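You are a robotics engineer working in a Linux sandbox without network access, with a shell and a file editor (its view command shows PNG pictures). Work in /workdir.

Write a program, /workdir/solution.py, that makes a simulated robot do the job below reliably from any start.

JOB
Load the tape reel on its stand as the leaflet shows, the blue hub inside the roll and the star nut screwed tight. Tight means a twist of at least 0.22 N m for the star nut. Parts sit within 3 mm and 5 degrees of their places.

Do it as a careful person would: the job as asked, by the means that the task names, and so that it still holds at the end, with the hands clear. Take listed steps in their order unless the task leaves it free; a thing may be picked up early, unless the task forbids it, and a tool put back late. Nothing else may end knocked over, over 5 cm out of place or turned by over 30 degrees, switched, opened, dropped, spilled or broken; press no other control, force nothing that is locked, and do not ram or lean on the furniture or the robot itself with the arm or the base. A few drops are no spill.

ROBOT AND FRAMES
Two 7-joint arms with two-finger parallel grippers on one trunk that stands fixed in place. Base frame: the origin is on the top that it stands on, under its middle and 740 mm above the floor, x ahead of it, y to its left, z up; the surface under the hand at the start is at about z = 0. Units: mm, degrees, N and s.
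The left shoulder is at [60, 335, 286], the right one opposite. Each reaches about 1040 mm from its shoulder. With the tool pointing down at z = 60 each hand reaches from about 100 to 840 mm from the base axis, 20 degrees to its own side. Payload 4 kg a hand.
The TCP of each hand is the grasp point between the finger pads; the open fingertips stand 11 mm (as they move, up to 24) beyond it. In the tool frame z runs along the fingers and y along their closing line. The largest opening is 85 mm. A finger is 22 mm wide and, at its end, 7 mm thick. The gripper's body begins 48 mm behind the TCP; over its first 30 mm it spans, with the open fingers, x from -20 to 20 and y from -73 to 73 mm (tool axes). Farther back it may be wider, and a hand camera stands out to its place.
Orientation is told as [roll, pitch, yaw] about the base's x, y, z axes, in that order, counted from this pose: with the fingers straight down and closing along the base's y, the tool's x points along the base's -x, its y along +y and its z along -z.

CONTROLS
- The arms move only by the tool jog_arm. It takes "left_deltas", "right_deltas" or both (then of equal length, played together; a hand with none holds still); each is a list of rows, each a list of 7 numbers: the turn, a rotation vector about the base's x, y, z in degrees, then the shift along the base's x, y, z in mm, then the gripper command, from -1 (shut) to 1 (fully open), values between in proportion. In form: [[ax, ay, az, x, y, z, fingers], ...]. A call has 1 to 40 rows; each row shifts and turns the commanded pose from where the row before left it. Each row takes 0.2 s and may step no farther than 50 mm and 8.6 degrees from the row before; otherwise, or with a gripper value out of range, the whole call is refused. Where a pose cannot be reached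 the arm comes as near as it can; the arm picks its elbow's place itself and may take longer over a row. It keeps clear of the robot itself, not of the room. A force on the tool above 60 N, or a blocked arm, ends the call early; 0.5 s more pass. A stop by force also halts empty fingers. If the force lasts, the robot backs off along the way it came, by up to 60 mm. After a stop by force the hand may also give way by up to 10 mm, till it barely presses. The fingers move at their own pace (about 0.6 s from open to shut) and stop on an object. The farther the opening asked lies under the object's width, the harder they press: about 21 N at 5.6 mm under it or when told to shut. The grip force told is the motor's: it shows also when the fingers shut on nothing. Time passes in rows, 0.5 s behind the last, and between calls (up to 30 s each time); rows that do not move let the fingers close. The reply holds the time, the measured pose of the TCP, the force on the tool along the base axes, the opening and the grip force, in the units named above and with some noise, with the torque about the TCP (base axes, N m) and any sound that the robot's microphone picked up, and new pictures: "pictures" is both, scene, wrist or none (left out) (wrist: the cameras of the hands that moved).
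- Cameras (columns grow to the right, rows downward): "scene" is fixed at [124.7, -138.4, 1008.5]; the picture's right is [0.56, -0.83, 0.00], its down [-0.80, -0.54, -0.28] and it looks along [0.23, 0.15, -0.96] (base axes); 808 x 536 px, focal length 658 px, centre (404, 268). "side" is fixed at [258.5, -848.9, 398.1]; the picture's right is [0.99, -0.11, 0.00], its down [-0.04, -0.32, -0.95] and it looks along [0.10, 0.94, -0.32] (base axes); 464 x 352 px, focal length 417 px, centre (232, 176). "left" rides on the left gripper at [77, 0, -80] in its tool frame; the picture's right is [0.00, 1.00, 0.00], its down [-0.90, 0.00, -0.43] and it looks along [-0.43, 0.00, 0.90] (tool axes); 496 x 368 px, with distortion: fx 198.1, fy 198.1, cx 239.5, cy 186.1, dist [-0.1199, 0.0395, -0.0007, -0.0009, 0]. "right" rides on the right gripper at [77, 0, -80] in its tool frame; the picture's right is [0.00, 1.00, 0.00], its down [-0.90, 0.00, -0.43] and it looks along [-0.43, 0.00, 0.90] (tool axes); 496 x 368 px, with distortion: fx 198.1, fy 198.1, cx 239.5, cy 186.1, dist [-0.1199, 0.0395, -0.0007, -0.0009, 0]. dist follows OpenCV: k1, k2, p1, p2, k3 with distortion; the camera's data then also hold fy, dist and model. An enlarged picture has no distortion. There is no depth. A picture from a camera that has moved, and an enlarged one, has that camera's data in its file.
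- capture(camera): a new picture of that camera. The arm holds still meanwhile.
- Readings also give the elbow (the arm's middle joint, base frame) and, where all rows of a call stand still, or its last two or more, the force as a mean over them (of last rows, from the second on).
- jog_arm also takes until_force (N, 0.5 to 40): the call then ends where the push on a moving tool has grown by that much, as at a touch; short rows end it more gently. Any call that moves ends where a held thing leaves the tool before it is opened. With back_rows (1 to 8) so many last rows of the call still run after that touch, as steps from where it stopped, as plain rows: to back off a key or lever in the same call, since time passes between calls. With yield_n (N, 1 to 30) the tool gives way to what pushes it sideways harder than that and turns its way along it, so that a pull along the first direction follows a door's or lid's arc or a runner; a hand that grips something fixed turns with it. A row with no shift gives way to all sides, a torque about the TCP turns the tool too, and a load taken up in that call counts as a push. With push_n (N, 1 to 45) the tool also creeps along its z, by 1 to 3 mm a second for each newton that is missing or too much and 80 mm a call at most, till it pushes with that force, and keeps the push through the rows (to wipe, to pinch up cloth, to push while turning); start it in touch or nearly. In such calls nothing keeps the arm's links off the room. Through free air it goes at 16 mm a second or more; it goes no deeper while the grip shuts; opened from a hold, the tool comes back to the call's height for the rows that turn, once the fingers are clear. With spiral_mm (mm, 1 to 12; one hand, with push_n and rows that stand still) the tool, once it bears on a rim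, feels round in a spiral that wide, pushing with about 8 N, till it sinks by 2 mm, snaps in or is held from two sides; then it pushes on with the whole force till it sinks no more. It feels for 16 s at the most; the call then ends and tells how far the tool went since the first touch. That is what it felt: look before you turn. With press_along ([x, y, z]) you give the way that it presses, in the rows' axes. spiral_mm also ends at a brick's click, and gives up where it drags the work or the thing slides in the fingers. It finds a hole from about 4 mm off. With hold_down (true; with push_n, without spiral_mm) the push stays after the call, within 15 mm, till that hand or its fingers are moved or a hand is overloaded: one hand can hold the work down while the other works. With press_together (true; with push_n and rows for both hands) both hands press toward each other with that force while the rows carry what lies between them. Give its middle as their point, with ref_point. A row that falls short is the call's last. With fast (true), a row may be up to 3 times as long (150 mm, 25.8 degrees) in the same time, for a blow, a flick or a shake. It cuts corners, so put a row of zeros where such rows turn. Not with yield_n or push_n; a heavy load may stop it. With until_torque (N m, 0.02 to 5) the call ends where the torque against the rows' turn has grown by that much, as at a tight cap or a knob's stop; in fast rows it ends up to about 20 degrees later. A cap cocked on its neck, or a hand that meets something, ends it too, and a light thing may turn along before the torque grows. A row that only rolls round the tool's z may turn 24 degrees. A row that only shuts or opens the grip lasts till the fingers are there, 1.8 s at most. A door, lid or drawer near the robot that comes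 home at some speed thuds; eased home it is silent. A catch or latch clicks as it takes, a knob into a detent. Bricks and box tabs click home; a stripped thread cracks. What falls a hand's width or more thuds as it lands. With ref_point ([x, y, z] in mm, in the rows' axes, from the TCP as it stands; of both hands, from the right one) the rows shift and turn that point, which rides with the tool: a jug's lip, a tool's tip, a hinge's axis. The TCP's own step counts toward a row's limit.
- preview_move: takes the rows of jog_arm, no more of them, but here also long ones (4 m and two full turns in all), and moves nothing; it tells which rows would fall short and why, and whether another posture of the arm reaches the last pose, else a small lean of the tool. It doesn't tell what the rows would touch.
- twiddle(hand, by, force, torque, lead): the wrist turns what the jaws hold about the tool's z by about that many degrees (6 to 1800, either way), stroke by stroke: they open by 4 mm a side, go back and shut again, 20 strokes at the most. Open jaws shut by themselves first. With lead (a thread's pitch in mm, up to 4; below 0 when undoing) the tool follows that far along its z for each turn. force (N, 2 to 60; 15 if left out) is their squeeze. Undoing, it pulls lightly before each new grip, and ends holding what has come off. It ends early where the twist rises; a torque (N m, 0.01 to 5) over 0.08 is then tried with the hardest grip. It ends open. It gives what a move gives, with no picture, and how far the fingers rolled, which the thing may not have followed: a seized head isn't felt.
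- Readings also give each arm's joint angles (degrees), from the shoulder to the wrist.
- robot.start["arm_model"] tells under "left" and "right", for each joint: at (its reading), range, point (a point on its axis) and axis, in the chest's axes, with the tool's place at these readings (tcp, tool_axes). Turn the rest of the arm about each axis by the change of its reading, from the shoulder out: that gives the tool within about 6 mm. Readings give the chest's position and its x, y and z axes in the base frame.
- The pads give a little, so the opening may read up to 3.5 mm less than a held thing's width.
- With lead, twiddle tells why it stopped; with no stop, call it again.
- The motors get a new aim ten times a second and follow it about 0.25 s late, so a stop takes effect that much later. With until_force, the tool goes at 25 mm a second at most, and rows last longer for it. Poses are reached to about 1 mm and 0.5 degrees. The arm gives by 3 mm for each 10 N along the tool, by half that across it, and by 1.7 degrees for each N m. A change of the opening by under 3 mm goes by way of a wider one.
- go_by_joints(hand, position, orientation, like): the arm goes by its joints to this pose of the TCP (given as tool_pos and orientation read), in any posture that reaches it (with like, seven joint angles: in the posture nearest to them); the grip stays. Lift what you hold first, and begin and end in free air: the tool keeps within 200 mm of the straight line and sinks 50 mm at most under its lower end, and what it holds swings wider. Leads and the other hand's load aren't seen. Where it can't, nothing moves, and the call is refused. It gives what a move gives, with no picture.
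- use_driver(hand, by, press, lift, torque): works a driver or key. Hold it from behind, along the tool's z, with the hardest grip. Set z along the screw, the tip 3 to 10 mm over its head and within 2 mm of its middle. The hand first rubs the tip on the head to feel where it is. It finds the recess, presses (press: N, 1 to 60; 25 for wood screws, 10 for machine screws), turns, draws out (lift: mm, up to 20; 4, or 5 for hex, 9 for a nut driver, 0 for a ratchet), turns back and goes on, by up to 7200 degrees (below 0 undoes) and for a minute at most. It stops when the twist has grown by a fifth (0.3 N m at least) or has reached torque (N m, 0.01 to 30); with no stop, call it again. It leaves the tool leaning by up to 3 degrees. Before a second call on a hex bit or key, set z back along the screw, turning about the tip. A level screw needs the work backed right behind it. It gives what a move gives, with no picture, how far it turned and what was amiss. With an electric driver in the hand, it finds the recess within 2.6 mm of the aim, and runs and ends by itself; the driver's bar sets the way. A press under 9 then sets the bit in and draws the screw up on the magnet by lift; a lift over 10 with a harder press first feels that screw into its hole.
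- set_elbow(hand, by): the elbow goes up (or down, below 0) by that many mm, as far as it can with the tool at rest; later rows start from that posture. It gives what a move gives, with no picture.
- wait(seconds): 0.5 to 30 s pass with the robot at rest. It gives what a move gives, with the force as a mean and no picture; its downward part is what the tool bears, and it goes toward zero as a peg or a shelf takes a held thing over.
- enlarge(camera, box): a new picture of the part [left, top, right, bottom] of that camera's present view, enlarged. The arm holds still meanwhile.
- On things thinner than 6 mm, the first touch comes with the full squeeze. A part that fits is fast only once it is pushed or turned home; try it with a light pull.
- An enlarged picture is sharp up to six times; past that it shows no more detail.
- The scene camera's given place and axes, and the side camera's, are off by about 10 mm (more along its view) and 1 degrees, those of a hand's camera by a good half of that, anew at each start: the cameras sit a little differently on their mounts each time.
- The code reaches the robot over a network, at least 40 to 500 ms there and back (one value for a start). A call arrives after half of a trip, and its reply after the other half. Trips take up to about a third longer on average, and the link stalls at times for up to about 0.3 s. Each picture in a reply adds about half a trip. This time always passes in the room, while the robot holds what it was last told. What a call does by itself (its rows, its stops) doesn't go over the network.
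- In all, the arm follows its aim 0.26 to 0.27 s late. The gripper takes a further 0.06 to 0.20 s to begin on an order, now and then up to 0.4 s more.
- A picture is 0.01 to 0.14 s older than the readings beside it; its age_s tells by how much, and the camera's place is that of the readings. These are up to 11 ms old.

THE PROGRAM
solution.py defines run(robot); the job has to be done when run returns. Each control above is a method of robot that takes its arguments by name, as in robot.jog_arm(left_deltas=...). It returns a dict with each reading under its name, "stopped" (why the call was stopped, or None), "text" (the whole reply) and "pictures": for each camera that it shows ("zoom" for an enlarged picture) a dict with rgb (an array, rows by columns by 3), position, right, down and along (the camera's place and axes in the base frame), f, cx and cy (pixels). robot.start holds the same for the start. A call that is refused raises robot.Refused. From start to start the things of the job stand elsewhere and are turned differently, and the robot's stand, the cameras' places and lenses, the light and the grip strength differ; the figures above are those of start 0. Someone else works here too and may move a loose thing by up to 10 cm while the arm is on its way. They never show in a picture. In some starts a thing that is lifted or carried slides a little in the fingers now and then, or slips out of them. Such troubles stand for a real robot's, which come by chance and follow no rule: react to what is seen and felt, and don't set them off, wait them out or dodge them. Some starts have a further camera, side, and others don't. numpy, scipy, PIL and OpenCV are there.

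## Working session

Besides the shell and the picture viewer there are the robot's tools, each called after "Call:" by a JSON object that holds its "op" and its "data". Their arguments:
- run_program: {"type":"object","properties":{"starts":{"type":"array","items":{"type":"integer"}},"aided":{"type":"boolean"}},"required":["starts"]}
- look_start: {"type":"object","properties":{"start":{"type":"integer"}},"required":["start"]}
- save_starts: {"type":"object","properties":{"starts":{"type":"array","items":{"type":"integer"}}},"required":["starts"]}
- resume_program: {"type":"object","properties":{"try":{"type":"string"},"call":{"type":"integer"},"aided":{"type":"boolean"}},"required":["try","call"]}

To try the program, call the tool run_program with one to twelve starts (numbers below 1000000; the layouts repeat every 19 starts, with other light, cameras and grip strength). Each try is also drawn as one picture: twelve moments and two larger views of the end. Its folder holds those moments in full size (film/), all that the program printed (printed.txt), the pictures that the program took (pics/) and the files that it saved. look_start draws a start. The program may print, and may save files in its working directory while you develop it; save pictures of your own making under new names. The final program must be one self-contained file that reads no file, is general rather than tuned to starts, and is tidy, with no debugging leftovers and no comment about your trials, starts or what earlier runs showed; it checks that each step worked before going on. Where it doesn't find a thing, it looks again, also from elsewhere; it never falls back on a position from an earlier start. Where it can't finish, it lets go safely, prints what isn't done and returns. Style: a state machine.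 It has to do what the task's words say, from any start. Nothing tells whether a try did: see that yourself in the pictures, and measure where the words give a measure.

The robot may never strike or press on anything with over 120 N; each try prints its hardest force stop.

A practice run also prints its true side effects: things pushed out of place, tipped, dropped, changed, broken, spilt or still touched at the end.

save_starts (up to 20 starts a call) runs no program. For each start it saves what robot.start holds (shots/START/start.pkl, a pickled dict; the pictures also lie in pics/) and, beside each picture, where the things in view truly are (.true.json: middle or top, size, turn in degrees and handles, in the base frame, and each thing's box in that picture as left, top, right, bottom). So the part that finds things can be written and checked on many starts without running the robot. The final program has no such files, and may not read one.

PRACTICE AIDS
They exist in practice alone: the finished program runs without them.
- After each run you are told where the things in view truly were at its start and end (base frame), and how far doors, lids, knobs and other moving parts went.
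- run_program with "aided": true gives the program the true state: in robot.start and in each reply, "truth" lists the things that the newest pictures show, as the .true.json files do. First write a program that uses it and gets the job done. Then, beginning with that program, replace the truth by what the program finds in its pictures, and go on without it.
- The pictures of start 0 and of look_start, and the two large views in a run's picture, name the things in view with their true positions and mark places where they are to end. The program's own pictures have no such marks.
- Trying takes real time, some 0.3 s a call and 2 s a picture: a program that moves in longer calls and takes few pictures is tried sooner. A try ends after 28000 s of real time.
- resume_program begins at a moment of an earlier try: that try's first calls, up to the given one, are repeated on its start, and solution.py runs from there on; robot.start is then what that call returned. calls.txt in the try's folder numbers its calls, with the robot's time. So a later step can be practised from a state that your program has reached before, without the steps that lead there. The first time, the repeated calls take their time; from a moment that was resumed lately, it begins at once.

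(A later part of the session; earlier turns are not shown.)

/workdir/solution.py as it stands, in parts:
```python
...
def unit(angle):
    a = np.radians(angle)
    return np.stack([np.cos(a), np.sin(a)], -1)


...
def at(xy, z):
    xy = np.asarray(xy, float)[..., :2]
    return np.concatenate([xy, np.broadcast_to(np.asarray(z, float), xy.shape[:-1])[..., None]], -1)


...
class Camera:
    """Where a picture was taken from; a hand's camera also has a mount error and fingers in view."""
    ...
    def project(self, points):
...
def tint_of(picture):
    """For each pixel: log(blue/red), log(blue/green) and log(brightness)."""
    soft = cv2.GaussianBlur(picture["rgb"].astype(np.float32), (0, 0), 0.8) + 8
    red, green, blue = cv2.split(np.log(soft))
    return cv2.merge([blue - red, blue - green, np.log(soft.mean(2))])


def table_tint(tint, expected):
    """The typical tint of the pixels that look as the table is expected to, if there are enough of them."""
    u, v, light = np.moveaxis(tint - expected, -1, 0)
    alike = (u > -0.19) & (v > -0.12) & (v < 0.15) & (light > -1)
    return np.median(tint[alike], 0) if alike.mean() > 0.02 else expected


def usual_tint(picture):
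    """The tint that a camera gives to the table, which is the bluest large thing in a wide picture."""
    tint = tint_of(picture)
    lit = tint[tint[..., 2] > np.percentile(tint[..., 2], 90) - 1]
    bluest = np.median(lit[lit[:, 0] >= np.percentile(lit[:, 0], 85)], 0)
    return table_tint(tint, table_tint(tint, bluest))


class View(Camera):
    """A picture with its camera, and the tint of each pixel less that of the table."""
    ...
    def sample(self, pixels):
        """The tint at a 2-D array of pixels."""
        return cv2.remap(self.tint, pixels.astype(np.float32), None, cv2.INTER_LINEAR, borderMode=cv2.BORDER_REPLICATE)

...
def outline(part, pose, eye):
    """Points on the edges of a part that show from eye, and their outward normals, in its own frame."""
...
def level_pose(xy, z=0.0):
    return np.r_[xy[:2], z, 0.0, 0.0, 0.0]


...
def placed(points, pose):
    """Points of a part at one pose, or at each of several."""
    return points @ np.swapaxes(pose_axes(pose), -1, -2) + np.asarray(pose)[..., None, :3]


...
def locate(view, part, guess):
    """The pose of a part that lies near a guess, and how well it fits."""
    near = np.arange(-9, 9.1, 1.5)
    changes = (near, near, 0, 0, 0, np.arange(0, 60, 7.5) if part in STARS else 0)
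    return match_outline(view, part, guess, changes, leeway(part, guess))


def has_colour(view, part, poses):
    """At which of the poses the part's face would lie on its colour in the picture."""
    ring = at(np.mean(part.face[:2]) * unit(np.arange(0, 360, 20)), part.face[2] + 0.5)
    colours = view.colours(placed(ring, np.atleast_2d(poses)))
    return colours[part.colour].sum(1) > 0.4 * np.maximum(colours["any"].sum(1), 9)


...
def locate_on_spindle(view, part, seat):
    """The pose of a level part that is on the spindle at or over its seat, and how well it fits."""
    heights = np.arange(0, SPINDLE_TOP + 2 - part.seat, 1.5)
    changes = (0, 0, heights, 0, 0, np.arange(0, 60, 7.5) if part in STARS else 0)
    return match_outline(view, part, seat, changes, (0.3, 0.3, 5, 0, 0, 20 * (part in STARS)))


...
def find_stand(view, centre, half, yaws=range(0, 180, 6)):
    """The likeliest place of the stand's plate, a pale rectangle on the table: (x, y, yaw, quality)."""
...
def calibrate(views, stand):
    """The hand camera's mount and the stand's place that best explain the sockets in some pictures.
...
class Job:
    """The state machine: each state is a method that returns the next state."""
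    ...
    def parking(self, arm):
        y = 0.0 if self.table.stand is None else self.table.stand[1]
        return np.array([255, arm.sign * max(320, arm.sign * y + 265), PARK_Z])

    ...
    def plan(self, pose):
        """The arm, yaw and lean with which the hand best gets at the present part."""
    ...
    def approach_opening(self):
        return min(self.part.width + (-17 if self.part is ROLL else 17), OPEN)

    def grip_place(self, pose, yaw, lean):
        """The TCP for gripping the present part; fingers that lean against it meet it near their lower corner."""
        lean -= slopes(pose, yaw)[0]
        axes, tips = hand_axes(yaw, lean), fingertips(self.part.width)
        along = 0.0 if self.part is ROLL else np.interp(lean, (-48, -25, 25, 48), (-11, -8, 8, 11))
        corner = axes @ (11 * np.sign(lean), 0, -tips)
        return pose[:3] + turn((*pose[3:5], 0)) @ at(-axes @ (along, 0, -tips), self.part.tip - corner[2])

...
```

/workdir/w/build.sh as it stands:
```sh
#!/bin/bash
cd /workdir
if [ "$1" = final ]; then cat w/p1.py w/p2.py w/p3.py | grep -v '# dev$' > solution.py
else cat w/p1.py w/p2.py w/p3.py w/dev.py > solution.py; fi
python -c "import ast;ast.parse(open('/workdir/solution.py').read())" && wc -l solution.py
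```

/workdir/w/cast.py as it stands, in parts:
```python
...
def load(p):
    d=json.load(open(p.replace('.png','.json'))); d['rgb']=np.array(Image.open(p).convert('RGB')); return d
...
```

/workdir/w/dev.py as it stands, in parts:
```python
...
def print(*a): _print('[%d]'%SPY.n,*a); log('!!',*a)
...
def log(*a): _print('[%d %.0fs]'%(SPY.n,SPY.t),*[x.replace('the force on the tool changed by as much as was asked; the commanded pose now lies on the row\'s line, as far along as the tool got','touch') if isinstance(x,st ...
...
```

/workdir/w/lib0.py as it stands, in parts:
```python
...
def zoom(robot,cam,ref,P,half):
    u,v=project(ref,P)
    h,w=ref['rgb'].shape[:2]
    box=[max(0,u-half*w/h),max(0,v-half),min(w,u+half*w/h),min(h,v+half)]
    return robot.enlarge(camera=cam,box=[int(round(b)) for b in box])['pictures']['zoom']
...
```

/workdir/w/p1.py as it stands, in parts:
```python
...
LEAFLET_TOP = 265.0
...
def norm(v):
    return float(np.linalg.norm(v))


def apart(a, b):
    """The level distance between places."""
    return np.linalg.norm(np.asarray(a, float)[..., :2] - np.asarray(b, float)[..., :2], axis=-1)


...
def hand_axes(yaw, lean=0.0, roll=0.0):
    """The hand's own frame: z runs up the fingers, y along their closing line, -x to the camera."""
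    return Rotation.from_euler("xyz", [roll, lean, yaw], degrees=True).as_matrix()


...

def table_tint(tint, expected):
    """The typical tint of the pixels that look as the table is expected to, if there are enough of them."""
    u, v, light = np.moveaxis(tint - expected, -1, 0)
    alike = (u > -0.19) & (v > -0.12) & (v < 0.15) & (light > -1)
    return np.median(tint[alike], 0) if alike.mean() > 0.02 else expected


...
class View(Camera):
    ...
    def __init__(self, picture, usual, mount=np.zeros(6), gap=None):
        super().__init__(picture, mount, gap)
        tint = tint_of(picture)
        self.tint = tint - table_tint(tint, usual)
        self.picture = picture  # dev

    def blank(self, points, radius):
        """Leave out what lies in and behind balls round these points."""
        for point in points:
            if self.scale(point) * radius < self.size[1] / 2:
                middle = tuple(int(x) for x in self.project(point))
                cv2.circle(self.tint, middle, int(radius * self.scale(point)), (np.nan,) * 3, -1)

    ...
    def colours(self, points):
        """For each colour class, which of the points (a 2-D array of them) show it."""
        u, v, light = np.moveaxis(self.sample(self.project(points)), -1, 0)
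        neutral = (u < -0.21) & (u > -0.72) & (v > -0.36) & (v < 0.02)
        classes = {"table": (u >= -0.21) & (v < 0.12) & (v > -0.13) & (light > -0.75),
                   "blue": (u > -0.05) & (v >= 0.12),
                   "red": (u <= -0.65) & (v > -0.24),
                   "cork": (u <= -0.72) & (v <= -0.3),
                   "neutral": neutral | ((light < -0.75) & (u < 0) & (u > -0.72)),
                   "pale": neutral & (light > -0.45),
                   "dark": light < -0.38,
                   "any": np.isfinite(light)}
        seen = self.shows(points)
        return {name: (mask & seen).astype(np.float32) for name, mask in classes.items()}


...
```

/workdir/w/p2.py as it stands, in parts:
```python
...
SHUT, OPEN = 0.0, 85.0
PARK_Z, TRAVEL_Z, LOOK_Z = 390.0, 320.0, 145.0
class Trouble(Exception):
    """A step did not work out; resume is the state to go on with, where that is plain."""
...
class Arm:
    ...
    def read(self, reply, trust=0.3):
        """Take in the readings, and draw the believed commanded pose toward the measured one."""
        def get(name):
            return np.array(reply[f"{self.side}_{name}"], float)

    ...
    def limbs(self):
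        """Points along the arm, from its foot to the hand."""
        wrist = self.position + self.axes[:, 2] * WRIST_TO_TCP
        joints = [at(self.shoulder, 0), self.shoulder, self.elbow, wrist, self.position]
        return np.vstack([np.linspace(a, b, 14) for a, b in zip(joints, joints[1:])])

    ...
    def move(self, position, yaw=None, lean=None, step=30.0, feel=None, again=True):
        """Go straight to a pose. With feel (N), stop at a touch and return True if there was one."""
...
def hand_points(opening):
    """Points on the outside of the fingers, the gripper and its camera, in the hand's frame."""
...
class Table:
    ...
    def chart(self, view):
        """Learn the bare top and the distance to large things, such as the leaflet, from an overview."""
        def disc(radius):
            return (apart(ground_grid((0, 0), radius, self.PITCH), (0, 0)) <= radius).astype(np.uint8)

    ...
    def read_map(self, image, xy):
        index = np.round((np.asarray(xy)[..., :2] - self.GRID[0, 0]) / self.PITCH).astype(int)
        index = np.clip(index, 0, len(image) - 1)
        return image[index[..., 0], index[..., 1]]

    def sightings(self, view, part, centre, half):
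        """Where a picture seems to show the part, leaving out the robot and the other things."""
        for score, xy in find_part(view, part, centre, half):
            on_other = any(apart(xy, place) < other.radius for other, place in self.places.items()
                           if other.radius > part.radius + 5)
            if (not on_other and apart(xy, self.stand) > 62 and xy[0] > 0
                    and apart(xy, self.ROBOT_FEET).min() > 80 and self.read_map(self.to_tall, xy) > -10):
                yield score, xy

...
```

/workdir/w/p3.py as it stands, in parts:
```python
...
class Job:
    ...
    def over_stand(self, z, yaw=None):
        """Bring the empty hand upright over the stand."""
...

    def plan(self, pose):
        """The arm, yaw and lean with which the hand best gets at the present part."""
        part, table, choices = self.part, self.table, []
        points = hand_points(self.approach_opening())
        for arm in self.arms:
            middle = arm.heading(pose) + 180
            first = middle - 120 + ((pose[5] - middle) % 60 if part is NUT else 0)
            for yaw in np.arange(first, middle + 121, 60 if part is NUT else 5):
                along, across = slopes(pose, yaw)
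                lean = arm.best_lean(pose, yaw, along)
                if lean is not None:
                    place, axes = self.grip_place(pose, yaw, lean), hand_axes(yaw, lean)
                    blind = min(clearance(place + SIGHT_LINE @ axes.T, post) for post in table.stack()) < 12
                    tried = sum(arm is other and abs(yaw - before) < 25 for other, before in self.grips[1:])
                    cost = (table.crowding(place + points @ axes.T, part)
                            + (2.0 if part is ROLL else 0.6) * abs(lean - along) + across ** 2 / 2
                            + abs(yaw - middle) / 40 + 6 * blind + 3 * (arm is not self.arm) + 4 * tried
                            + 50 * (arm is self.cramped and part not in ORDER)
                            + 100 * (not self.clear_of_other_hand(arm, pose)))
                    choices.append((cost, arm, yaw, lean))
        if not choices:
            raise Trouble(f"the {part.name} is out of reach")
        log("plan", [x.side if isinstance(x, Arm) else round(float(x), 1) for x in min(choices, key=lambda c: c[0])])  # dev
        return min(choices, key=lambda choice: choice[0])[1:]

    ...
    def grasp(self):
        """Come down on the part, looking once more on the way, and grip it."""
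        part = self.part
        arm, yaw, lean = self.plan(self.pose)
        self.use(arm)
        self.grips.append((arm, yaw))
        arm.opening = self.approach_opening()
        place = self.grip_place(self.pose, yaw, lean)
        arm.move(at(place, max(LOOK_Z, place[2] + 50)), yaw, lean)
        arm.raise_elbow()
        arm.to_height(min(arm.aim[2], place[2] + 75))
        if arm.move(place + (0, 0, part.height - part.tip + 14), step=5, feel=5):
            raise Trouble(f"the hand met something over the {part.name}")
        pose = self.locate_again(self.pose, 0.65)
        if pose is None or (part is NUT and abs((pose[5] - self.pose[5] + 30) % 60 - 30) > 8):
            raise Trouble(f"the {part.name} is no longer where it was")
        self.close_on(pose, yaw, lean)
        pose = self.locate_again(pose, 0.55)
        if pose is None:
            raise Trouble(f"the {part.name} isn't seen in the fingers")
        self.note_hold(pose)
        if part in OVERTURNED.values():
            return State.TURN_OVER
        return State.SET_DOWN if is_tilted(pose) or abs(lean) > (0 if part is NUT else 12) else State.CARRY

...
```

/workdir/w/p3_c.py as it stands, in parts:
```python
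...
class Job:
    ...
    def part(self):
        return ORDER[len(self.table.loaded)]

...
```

View /workdir/runs/034_start97/film.png

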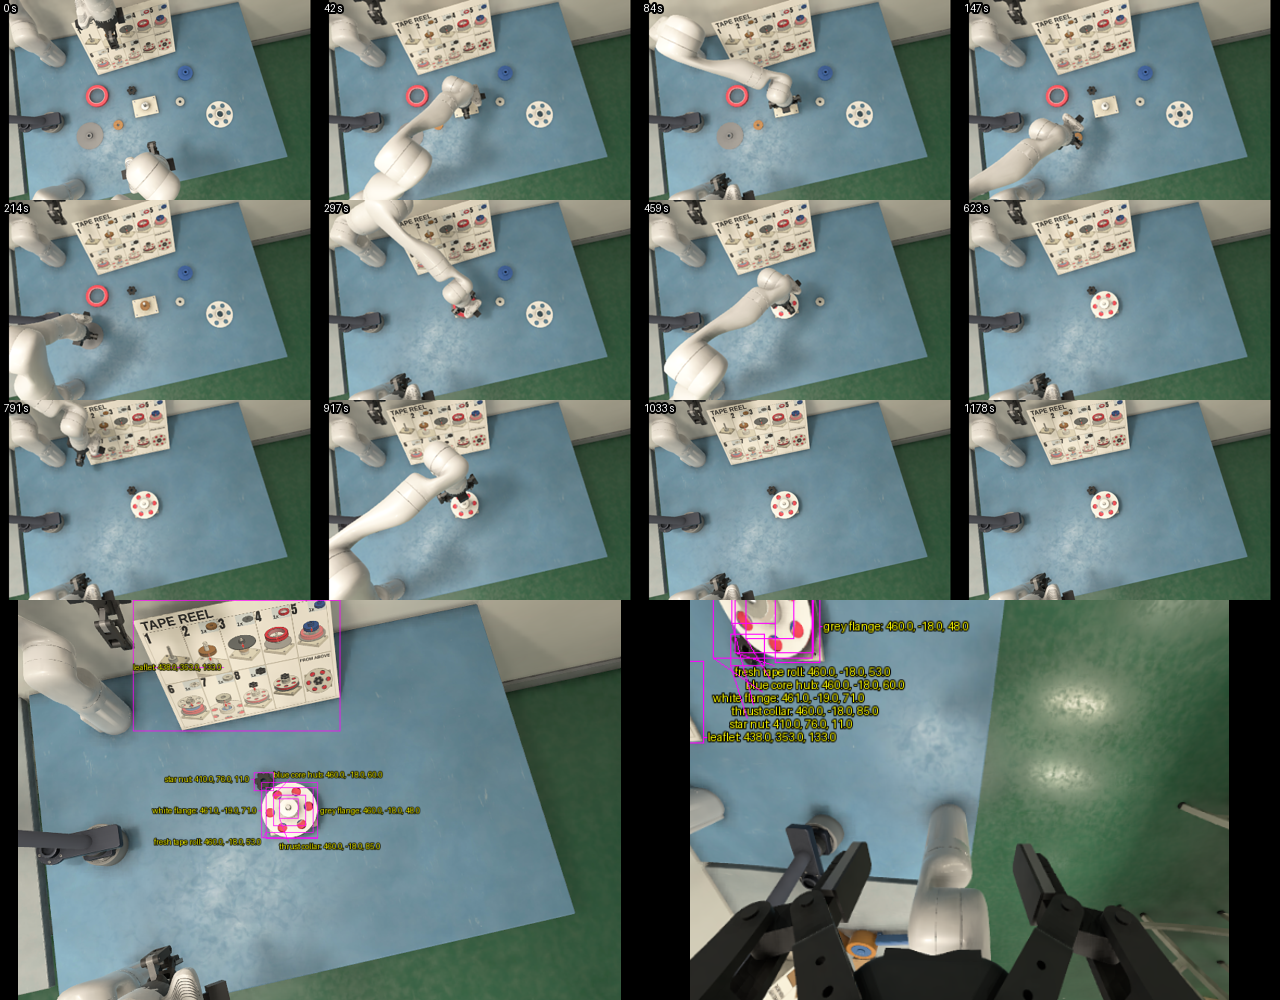

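```bash
cd /workdir && cat > w/v97.py <<'E'
import sys,json,glob,os,re,numpy as np,cv2
sys.path.insert(0,'/workdir'); sys.path.insert(0,'/workdir/w')
import solution as S
from cast import load
np.set_printoptions(precision=2,suppress=True,linewidth=200)
d='/workdir/runs/034_start97/pics/'
U={c:S.usual_tint(load(d+'000_%s.png'%c)) for c in ('left','right','scene')}
ps=sorted(glob.glob(d+'*zoom.png'))
M={}
for cam,sub in (('right',ps[:5]),('left',ps[5:10])):
    views=[S.View(load(p),U[cam],np.zeros(6),85.3) for p in sub]
    M[cam]=S.calibrate(views,S.find_stand(views[0],(460,-18),60,np.arange(-6,7,3)))
print(M)
ims=[]
for n in ('296_zoom','298_zoom'):
    pic=load(d+n+'.png'); v=S.View(pic,U['right'],M['right'][0],85.3)
    seat=S.level_pose(M['right'][1],79)
    pose,share=S.locate(v,S.COLLAR,seat) if n[2]=='6' else S.locate_on_spindle(v,S.COLLAR,seat)
    ring=S.at(14.5*S.unit(np.arange(0,360,20)),12.5)
    print(n,pose,share,S.has_colour(v,S.COLLAR,pose),np.median(v.sample(v.project(S.placed(ring,pose[None])))[0],0), S.table_tint(S.tint_of(pic),U['right']),U['right'])
    im=pic['rgb'][...,::-1].copy()
    ims.append(im.copy())
    for p in v.project(S.placed(S.outline(S.COLLAR,pose,v.position)[0],pose)): cv2.circle(im,tuple(int(x) for x in p),1,(0,255,0),-1)
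    ims[-1]=im
for n in ('330_right','387_left','393_left','400_left'):
    pic=load(d+n+'.png'); print(n,S.Camera(pic).tcp); ims.append(pic['rgb'][...,::-1])
ims=[cv2.resize(i,(496,368)) for i in ims]
cv2.imwrite('/workdir/w/c97.png',np.vstack([np.hstack(ims[:3]),np.hstack(ims[3:])]))
E
python w/v97.py
```

```text
{'right': (array([ 4.92, -0.66, -8.11, -0.01, -0.21, -1.11]), array([460.17, -19.01,   0.62]), 0.16709595386476786), 'left': (array([ 2.82, -3.99, -2.79, -0.31,  0.64, -1.38]), array([460.11, -19.11,   1.14]), 0.09514492742531708)}
296_zoom [460.1  -18.99  79.     0.     0.     0.  ] 0.9224806201550387 [False] [-0.15 -0.07  0.62] [0.09 0.01 4.94] [0.19 0.04 5.04]
298_zoom [459.86 -18.83  78.52   0.     0.     0.  ] 0.9224806201550387 [False] [-0.1  -0.01  0.48] [0.1  0.01 5.09] [0.19 0.04 5.04]
330_right [401.09  74.5  190.65]
387_left [237.13 262.96 144.71]
393_left [237.06 272.66 144.63]
400_left [239.13 259.54 145.45]
```

View /workdir/w/c97.png

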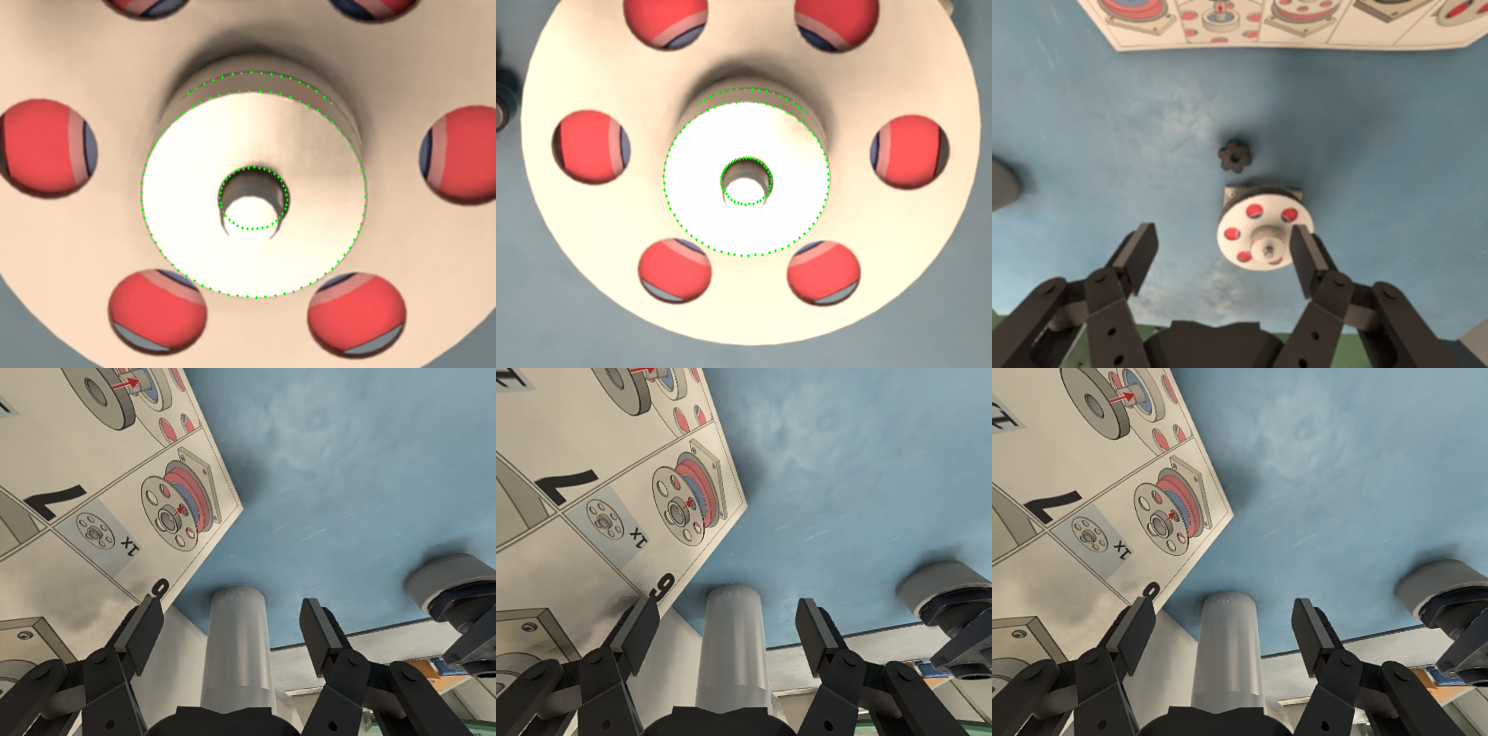

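```bash
cd /workdir && python - <<'E'
import json,glob
f=sorted(glob.glob('shots/2/pics/*scene.true.json'))[0]
d=json.load(open(f)); 
for t in (d if isinstance(d,list) else d.get('things',d)):
    if 'leaf' in str(t): print(t)
E
grep -n -A22 "def chart" w/p2.py; grep -n -A6 "def crowding" w/p2.py; grep -n -A22 "def guesses" w/p3.py; grep -n -A36 "def verify" w/p3.py; cat w/x_drop.py | head -40
```

```text
{'name': 'leaflet', 'centre': [455.0, 311.0, 133.0], 'size': [420.0, 193.0, 265.0], 'yaw': 5.0, 'tilt': 0, 'foot_top_z': [0.0, 265.0], 'box': [26, 0, 304, 278]}
244:    def chart(self, view):
245-        """Learn the bare top and the distance to large things, such as the leaflet, from an overview."""
246-        def disc(radius):
247-            return (apart(ground_grid((0, 0), radius, self.PITCH), (0, 0)) <= radius).astype(np.uint8)
248-
249-        colours = view.colours(at(self.GRID, 0))
250-        self.bare |= colours["table"] > 0
251-        things = np.uint8(colours["neutral"] + colours["red"] + colours["cork"] + colours["blue"] > 0)
252-        tall = cv2.morphologyEx(cv2.morphologyEx(things, cv2.MORPH_CLOSE, disc(10)), cv2.MORPH_OPEN, disc(80))
253-        outside, inside = (cv2.distanceTransform(mask, cv2.DIST_L2, 5) for mask in (1 - tall, tall))
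254-        self.to_tall = np.minimum(self.PITCH * (outside - inside), 500)
255-
256-    def read_map(self, image, xy):
257-        index = np.round((np.asarray(xy)[..., :2] - self.GRID[0, 0]) / self.PITCH).astype(int)
258-        index = np.clip(index, 0, len(image) - 1)
259-        return image[index[..., 0], index[..., 1]]
260-
261-    def sightings(self, view, part, centre, half):
262-        """Where a picture seems to show the part, leaving out the robot and the other things."""
263-        for score, xy in find_part(view, part, centre, half):
264-            on_other = any(apart(xy, place) < other.radius for other, place in self.places.items()
265-                           if other.radius > part.radius + 5)
266-            if (not on_other and apart(xy, self.stand) > 62 and xy[0] > 0
320:    def crowding(self, points, but):
321-        """A cost that rises steeply as the points come near anything but that part."""
322-        gaps = [clearance(points, post) for post in self.posts(but) + [(xy, 55, 300) for xy in self.ROBOT_FEET]]
323-        gaps.append(np.min(self.read_map(self.to_tall, points) + np.minimum(points[:, 2], LEAFLET_TOP) / 2) - 15)
324-        return float(np.sum(np.clip(20 - np.array(gaps), 0, 40) ** 3) / 250)
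325-
326-    def height_over(self, part, start, end, hand):
389:    def guesses(self, lead):
390-        """Go over a lead, and tell poses that the present part may have there: flat on the table first."""
391-        part, table = self.part, self.table
392-        for _ in range(2):
393-            arm, yaw, lean = self.plan(level_pose(lead))
394-            self.use(arm)
395-            arm.move(at(lead, LOOK_Z + 45 * (apart(lead, table.stand) < 110)), yaw, lean)
396-            view = arm.look(table.stack())
397-            table.note(view, lead, 190)
398-            places = [xy for score, xy in table.sightings(view, part, lead, 150) if score > 1.0]
399-            if not places or apart(places[0], lead) < 35:
400-                break
401-            lead = places[0]
402-        yield from map(level_pose, places[:2])
403-        view = arm.look_closely(at(lead, 20), part.radius + 80, table.stack())
404-        keep("wide", part, view, level_pose(lead), table=table)  # dev
405-        yield from likeliest(view, part, table.resting_poses(part, lead, 84))
406-
407-    def find(self):
408-        """Look for the next part until a close picture shows it, upright or overturned."""
409-        table, part = self.table, ORDER[len(self.table.loaded)]
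410-        if self.part in table.places:
411-            table.places[part] = table.places.pop(self.part)
604:    def verify(self):
605-        """See whether the part sits level, in the middle and at its height, and what to do if not."""
606-        part, arm = self.part, self.arm
607-        seat = level_pose(arm.spindle, part.seat)
608-        self.over_stand(part.seat + 115, arm.yaw)
609-        if part is not NUT or self.tight:
610-            view = self.look_at_part(seat)
611-            self.pose, share = locate(view, part, seat)
612-            log("verify", self.pose - seat, round(share, 2), truth(part))  # dev
613-            keep("verify", part, view, self.pose)  # dev
614-            seen = share > 0.7 and has_colour(view, part, self.pose).all()
615-            if seen and apart(self.pose, seat) < (HUB_CHAMFER if part is ROLL and len(self.grips) > 1 else 1.8):
616-                self.table.loaded.append(part)
617-                self.table.places.pop(part, None)
618-                self.setbacks, self.grips = 0, []
619-                return State.FINISH if part is NUT else State.FIND
620-            if seen and part is ROLL:
621-                raise Trouble("the tape roll is off the middle", State.GRASP)
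622-        self.tight = False
623-        self.over_stand(SPINDLE_TOP + 115, arm.yaw)
624-        view = self.look_at_part(at(seat, (part.seat + SPINDLE_TOP) / 2), 14 + (SPINDLE_TOP - part.seat) / 2)
625-        self.pose, share = locate_on_spindle(view, part, seat)
626-        log("on spindle", self.pose - seat, round(share, 2), truth(part))  # dev
627-        keep("spindle", part, view, self.pose)  # dev
628-        if share < 0.7 or not has_colour(view, part, self.pose).all():
629-            raise Trouble(f"the {part.name} isn't on the spindle", State.FIND)
630-        if part is NUT:
631-            return State.SCREW
632-        raise Trouble(f"the {part.name} isn't down on its seat", State.GRASP)
633-
634-    def recover(self):
635-        """After a trouble: set down what is still held, else free the hand; then start on the part anew."""
636-        if self.table.stand is None or any(arm.spindle is None for arm in self.arms):
637-            return State.SURVEY
638-        if self.arm is None:
639-            return State.FIND
640-        if self.hold is not None and self.fingers_hold():

# experiment: open the fingers once for each part, over the stand or over another part
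RNG=np.random.default_rng(int(abs(sum(__import__('builtins').map(float,[0])))+__import__('time').time()*1e3%1e6))
DROPPED=set(); PARTS=(NUT,)
_carry=Job.carry
def carry(s):
    part,arm,t=s.part,s.arm,s.table
    if part in DROPPED or part not in PARTS: return _carry(s)
    DROPPED.add(part); s.lift_off()
    here=s.held_place()
    others=[(o,x) for o,x in t.places.items() if o is not part and arm.reaches(x,arm.yaw,-s.hold[4]) and apart(x,here)<330 and s.clear_of_other_hand(arm,x)]
    if others and RNG.random()<.35:
        o,x=others[RNG.integers(len(others))]
        xy=x+unit(azimuth(here[:2]-x)+RNG.uniform(-40,40))*(o.radius+part.radius)*RNG.uniform(.3,.95)
        s.carry_low(xy); log('DROP on',o.name,xy-x,s.held_place())
    else:
        d=RNG.uniform(.55,1.0)*(75+part.radius)
        xy=arm.spindle+d*unit(azimuth(here[:2]-arm.spindle)+RNG.uniform(-30,30))
        s.bring(here,CARRY_OVER); s.bring(xy,CARRY_OVER); log('DROP at',round(d),xy)
    arm.grip(s.approach_opening()); s.robot.wait(seconds=1)
    arm.look(); log('LANDED',truth(part))
    raise Trouble('dropped on purpose')
Job.carry=carry
_find=Job.find
def find(s):
    try: return _find(s)
    except Trouble:
        s.setbacks=99; raise
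Job.find=find
```

View /workdir/runs/034_start97/pics/000_side.png

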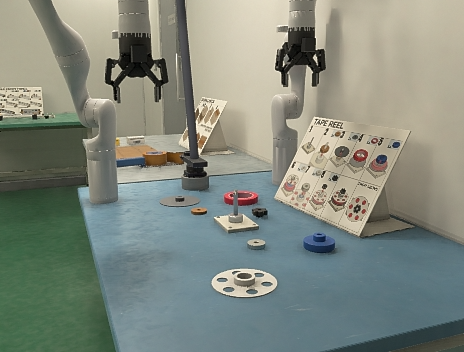

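```bash
cd /workdir && cp solution.py w/final_034.py && python - <<'E'
def sub(p,old,new):
    s=open(p).read(); assert s.count(old)==1,(p,old,s.count(old)); open(p,'w').write(s.replace(old,new))
# glare
sub('w/p1.py','''    alike = (u > -0.19) & (v > -0.12) & (v < 0.15) & (light > -1)
''','''    alike = (u > -0.19) & (v > -0.12) & (v < 0.15) & (light > -1) & ~is_glare(tint)
''')
sub('w/p1.py','''def table_tint(tint, expected):''','''def is_glare(tint):
    """Which pixels are burnt out to white, so that the camera's colour cast is lost in them."""
    return (np.abs(tint[..., 0] + 0.1) < 0.15) & (tint[..., 2] > np.log(235))


def table_tint(tint, expected):''')
sub('w/p1.py','''        self.tint = tint - table_tint(tint, usual)
''','''        self.table = table_tint(tint, usual)
        self.tint = tint - self.table
''')
sub('w/p1.py','''        u, v, light = np.moveaxis(self.sample(self.project(points)), -1, 0)
        neutral = (u < -0.21) & (u > -0.72) & (v > -0.36) & (v < 0.02)
        classes = {"table": (u >= -0.21) & (v < 0.12) & (v > -0.13) & (light > -0.75),
''','''        tint = self.sample(self.project(points))
        u, v, light = np.moveaxis(tint, -1, 0)
        neutral = (u < -0.21) & (u > -0.72) & (v > -0.36) & (v < 0.02) | is_glare(tint + self.table)
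        classes = {"table": (u >= -0.21) & (v < 0.12) & (v > -0.13) & (light > -0.75) & ~neutral,
''')
# leaflet
sub('w/p2.py','''        tall = cv2.morphologyEx(cv2.morphologyEx(things, cv2.MORPH_CLOSE, disc(10)), cv2.MORPH_OPEN, disc(80))
''','''        things = cv2.morphologyEx(things, cv2.MORPH_CLOSE, disc(10))
        tall = cv2.morphologyEx(things, cv2.MORPH_OPEN, disc(80))
        for _ in range(9):              # the corners grow back
            tall = cv2.dilate(tall, disc(self.PITCH)) & things
''')
sub('w/p2.py','''self.read_map(self.to_tall, xy) > -10):''','''self.read_map(self.to_tall, xy) > 0):''')
sub('w/p2.py','''    def crowding(self, points, but):''','''    def tall_gap(self, points):
        """How far points keep from the tall things, which lean back from the stand as the leaflet does."""
        inward = (self.stand[:2] - points[:, :2]) / (apart(points, self.stand)[:, None] + 1)
        return self.read_map(self.to_tall, points[:, :2] + inward * np.minimum(points[:, 2:], LEAFLET_TOP) / 2).min()

    def crowding(self, points, but):''')
sub('w/p2.py','''        gaps.append(np.min(self.read_map(self.to_tall, points) + np.minimum(points[:, 2], LEAFLET_TOP) / 2) - 15)
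''','''        gaps.append(self.tall_gap(points) - 15)
''')
E
bash w/build.sh final; cat > w/leaf2.py <<'E'
import sys,json,glob,os,re,numpy as np,cv2
sys.path.insert(0,'/workdir'); sys.path.insert(0,'/workdir/w')
import solution as S, final_034 as O
from cast import load
np.set_printoptions(precision=1,suppress=True,linewidth=200)
def truegap(P,leaf):
    c=np.array(leaf['centre'][:2]); a=leaf['yaw']
    l=(P[:,:2]-c)@S.unit([a,a+90]).T      # +y is the back
    front=(-96.5+P[:,2]/2-l[:,1])*0.894
    d=np.c_[abs(l[:,0])-210,front,l[:,1]-96.5,P[:,2]-265]
    return np.where(d.max(1)<0,d.max(1),np.linalg.norm(np.maximum(d,0),axis=1)).min()
class R: pass
def job(M,d,L):
    import pickle
    r=R(); r.start=pickle.load(open('/workdir/shots/%d/start.pkl'%L,'rb'))
    j=M.Job(r); pic=load(sorted(glob.glob(d+'/pics/*_scene.png'))[1])
    v=M.View(pic,M.usual_tint(pic))
    things={t['name']:t for t in json.load(open(sorted(glob.glob('/workdir/shots/%d/pics/*scene.true.json'%L))[0]))}
    ps=sorted(glob.glob(d+'/pics/*zoom.png'))[:5]; u=M.usual_tint(load(d+'/pics/000_right.png'))
    st=M.find_stand(v,(450,50),330); z=M.View(load(ps[0]),u); f=M.find_stand(z,st,60,st[2]+np.arange(-6,7,3))
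    v.position=v.position+M.at(f[:2]-st[:2],0)
    for a in j.arms:
        j.table.stand=f; a.position=j.parking(a); a.axes=np.eye(3); a.elbow=M.at(a.shoulder[:2]+(a.position-a.shoulder)[:2]*-.3,700); v.blank(a.limbs(),62)
    j.table.chart(v)
    for p,n in zip(M.ORDER,('cork','grey','tape','blue','white','thrust','star')):
        t=[t for k,t in things.items() if n in k]
        if t: j.table.places[p]=np.array(t[0]['centre'][:2])
    return j,things['leaflet']
RUNS=sorted(glob.glob('/workdir/runs/03[34]_start*'),key=lambda d:int(d.split('start')[1]))
if __name__=='__main__':
  ims=[]; done=set()
  for d in RUNS:
    L=int(d.split('start')[1])%19
    if L in done: continue
    done.add(L); out=[]
    for M in (O,S):
        j,leaf=job(M,d,L); row=[]
        for p in M.ORDER:
            if p in j.table.places:
                j.part=p; pose=M.level_pose(j.table.places[p]); a,yaw,lean=j.plan(pose); j.arm=a
                P=j.grip_place(pose,yaw,lean)+M.hand_points(j.approach_opening())@M.hand_axes(yaw,lean).T
                row.append((a.side[0],round(yaw),lean,round(truegap(P,leaf)),round(j.table.tall_gap(P)) if M is S else 0))
                j.table.places.pop(p)
            j.table.loaded.append(p)
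        out.append(row)
    print(L,'min true',min(r[3] for r in out[1]),'min est',min(r[4] for r in out[1]),[(a,b) for a,b in zip(*out) if a[:3]!=b[:3]])
    t=j.table; im=np.dstack([t.bare*120,np.clip(100+t.to_tall*0,0,255),(t.to_tall<0)*255]).astype(np.uint8)
    c=np.array(leaf['centre'][:2])+np.array([(210,96),(-210,96),(-210,-96),(210,-96)])@S.unit([leaf['yaw'],leaf['yaw']+90])
    cv2.polylines(im,[np.int32(np.round((c-t.GRID[0,0])/5))[:,::-1].copy()],True,(255,255,255),1); ims.append(im[::-1,::-1])
  ims+=[ims[0]*0]*(20-len(ims))
  cv2.imwrite('/workdir/w/c97.png',np.vstack([np.hstack(ims[i:i+5]) for i in range(0,20,5)]))
E
time python w/leaf2.py
```

```text
1511 solution.pyTraceback (most recent call last):
  File "/workdir/w/leaf2.py", line 37, in <module>
    j,leaf=job(M,d,L); row=[]
           ~~~^^^^^^^
  File "/workdir/w/leaf2.py", line 18, in job
    things={t['name']:t for t in json.load(open(sorted(glob.glob('/workdir/shots/%d/pics/*scene.true.json'%L))[0]))}
            ~^^^^^^^^
TypeError: string indices must be integers, not 'str'

real	0m1.885s
user	0m1.785s
sys	0m0.241s
```

View /workdir/w/c97.png

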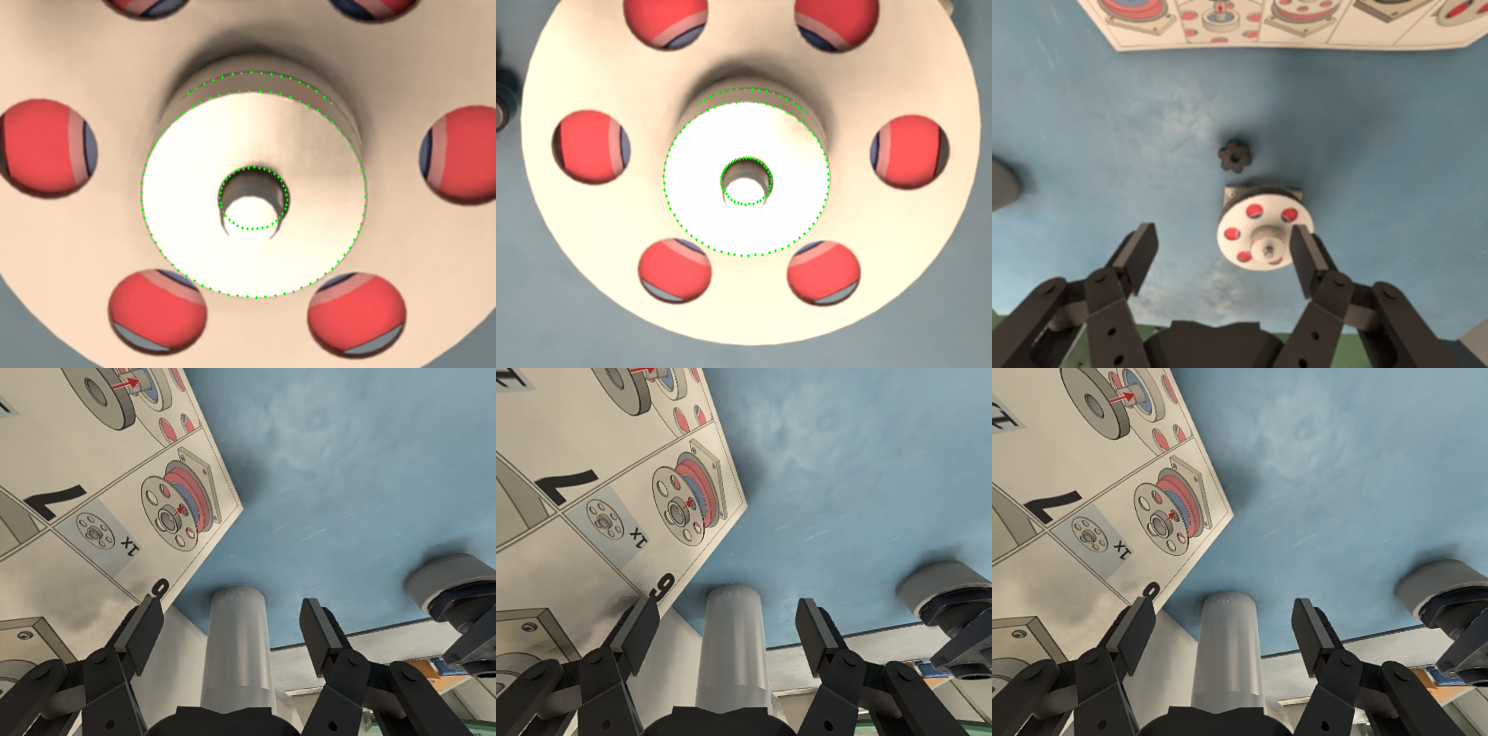

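```bash
cd /workdir && sed -i "s/scene.true.json'%L))\[0\]))}/scene.true.json'%L))[0]))['things']}/" w/leaf2.py && time python w/leaf2.py
```

```text
10 min true 77 min est 90 []
11 min true 45 min est 64 []
12 min true 66 min est 75 []
13 min true 38 min est 40 []
14 min true 40 min est 29 []
15 min true 32 min est 30 [(('l', 130, 0.0, 30, 0), ('l', 125, 0.0, 32, 35))]
16 min true 41 min est 43 []
17 min true 87 min est 85 []
18 min true 40 min est 32 []
0 min true 23 min est 30 [(('r', 240, 0.0, 36, 0), ('r', 180, 0.0, 23, 30))]
1 min true 108 min est 63 []
2 min true 76 min est 73 []
3 min true 47 min est 43 []
4 min true 54 min est 39 []
5 min true 66 min est 62 []
6 min true 58 min est 65 []
7 min true 33 min est 45 []
8 min true 64 min est 65 []
9 min true 36 min est 40 []
real	2m18.326s
user	2m15.983s
sys	0m1.977s
```

View /workdir/w/c97.png

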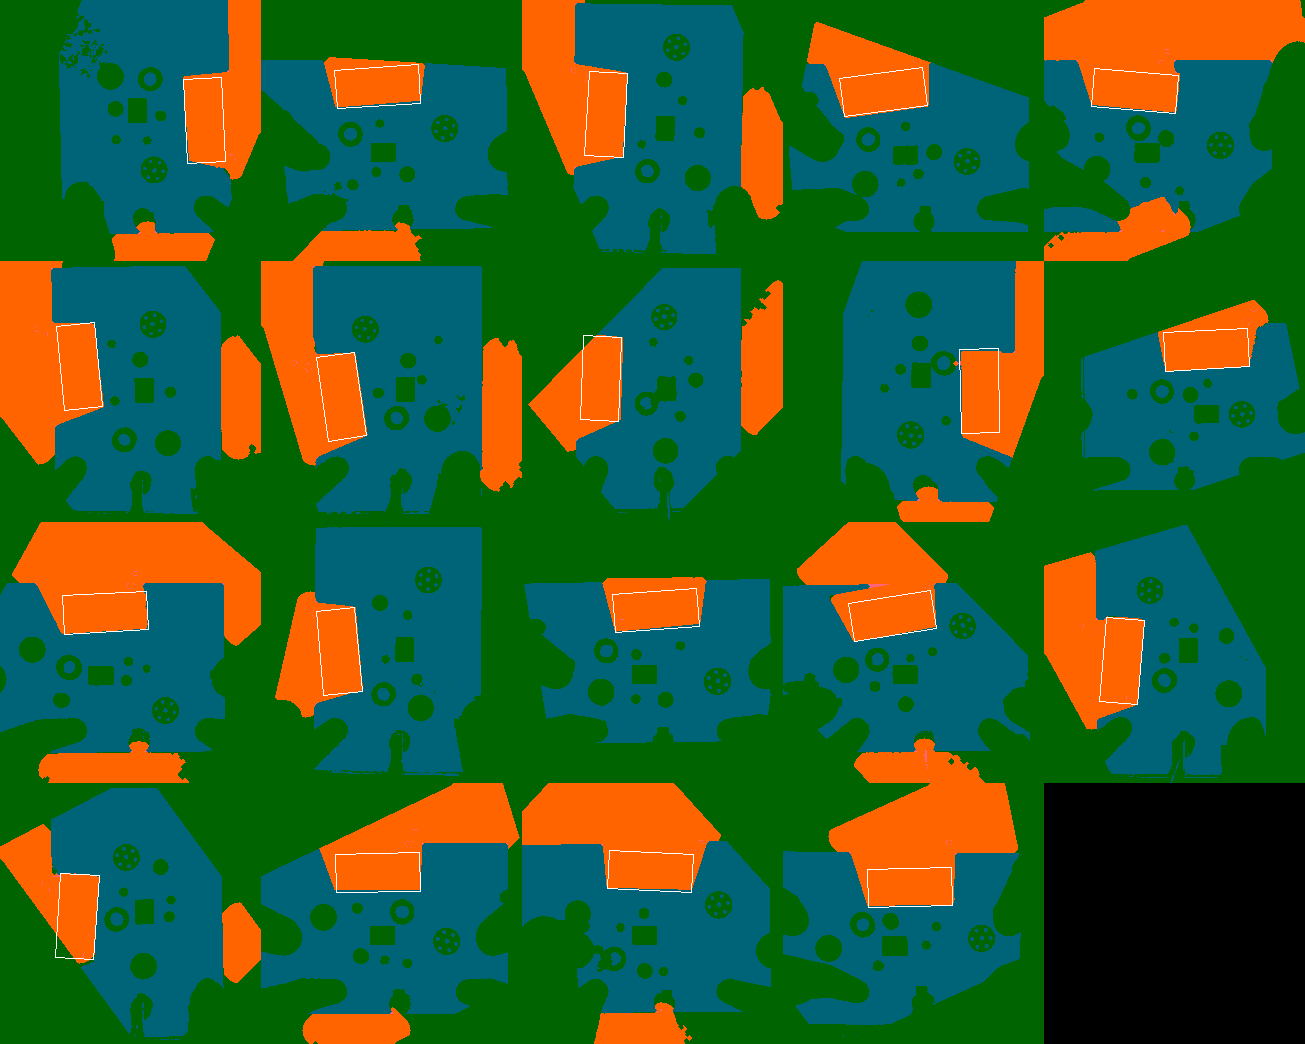

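```bash
cd /workdir && grep -n -A22 "def grasp" w/p3.py | head -24; grep -n -A22 "def find(self)" w/p3.py; python - <<'E'
def sub(p,old,new):
    s=open(p).read(); assert s.count(old)==1,(p,old,s.count(old)); open(p,'w').write(s.replace(old,new))
sub('w/p2.py','''        things = cv2.morphologyEx(things, cv2.MORPH_CLOSE, disc(10))
        tall = cv2.morphologyEx(things, cv2.MORPH_OPEN, disc(80))
        for _ in range(9):              # the corners grow back
            tall = cv2.dilate(tall, disc(self.PITCH)) & things
''','''        tall = cv2.morphologyEx(cv2.morphologyEx(things, cv2.MORPH_CLOSE, disc(10)), cv2.MORPH_OPEN, disc(80))
        for _ in range(10):             # the corners grow back
            tall |= cv2.dilate(tall, disc(self.PITCH)) & things
''')
sub('w/p3.py','''    def plan(self, pose):''','''    def hover(self, position, yaw, lean):
        """Take the empty hand to a pose, by way of the stand if need be; tell whether there was room for it."""
        arm = self.arm

        def room():
            way = np.linspace((*arm.aim, arm.yaw, arm.lean), (*position, yaw, lean), 16)[1:]
            return min(self.table.tall_gap(pose[:3] + hand_points(OPEN) @ hand_axes(*pose[3:]).T) for pose in way)

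        log("room", room())  # dev
        if room() < 15:
            self.over_stand(TRAVEL_Z)
        if room() < -10:
            return False
        if arm.move(position, yaw, lean, **({"step": 5, "feel": 3} if room() < 15 else {})):
            self.over_stand(TRAVEL_Z)
            return False
        return True

    def plan(self, pose):''')
sub('w/p3.py','''            arm.move(at(lead, LOOK_Z + 45 * (apart(lead, table.stand) < 110)), yaw, lean)
''','''            if not self.hover(at(lead, LOOK_Z + 45 * (apart(lead, table.stand) < 110)), yaw, lean):
                return
''')
sub('w/p3.py','''        arm.move(at(place, max(LOOK_Z, place[2] + 50)), yaw, lean)
''','''        if not self.hover(at(place, max(LOOK_Z, place[2] + 50)), yaw, lean):
            raise Trouble(f"there is no room for the hand over the {part.name}")
''')
E
```

```text
427:    def grasp(self):
428-        """Come down on the part, looking once more on the way, and grip it."""
429-        part = self.part
430-        arm, yaw, lean = self.plan(self.pose)
431-        self.use(arm)
432-        self.grips.append((arm, yaw))
433-        arm.opening = self.approach_opening()
434-        place = self.grip_place(self.pose, yaw, lean)
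435-        arm.move(at(place, max(LOOK_Z, place[2] + 50)), yaw, lean)
436-        arm.raise_elbow()
437-        arm.to_height(min(arm.aim[2], place[2] + 75))
438-        if arm.move(place + (0, 0, part.height - part.tip + 14), step=5, feel=5):
439-            raise Trouble(f"the hand met something over the {part.name}")
440-        pose = self.locate_again(self.pose, 0.65)
441-        if pose is None or (part is NUT and abs((pose[5] - self.pose[5] + 30) % 60 - 30) > 8):
442-            raise Trouble(f"the {part.name} is no longer where it was")
443-        self.close_on(pose, yaw, lean)
444-        pose = self.locate_again(pose, 0.55)
445-        if pose is None:
446-            raise Trouble(f"the {part.name} isn't seen in the fingers")
447-        self.note_hold(pose)
448-        if part in OVERTURNED.values():
449-            return State.TURN_OVER
407:    def find(self):
408-        """Look for the next part until a close picture shows it, upright or overturned."""
409-        table, part = self.table, ORDER[len(self.table.loaded)]
410-        if self.part in table.places:
411-            table.places[part] = table.places.pop(self.part)
412-        self.part = part
413-        for lead in self.leads():
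414-            for guess in self.guesses(lead):
415-                view = self.look_at_part(guess, 0.15 * part.radius + 14)
416-                fits = [(shape, *locate(view, shape, guess)) for shape in (part, OVERTURNED.get(part)) if shape]
417-                shape, self.pose, share = max(fits, key=lambda fit: fit[2])
418-                log("found", self.pose, round(share, 2), truth(part), [round(fit[2], 2) for fit in fits])  # dev
419-                keep("find", shape, view, self.pose)  # dev
420-                if share > 0.75 and self.pose[2] > -4 and not table.is_taken(part, self.pose):
421-                    table.places.pop(part, None)
422-                    self.part, table.places[shape] = shape, self.pose[:2]
423-                    return State.GRASP
424-        self.setbacks += 3
425-        raise Trouble(f"the {part.name} isn't seen anywhere")
426-
427-    def grasp(self):
428-        """Come down on the part, looking once more on the way, and grip it."""
429-        part = self.part
```

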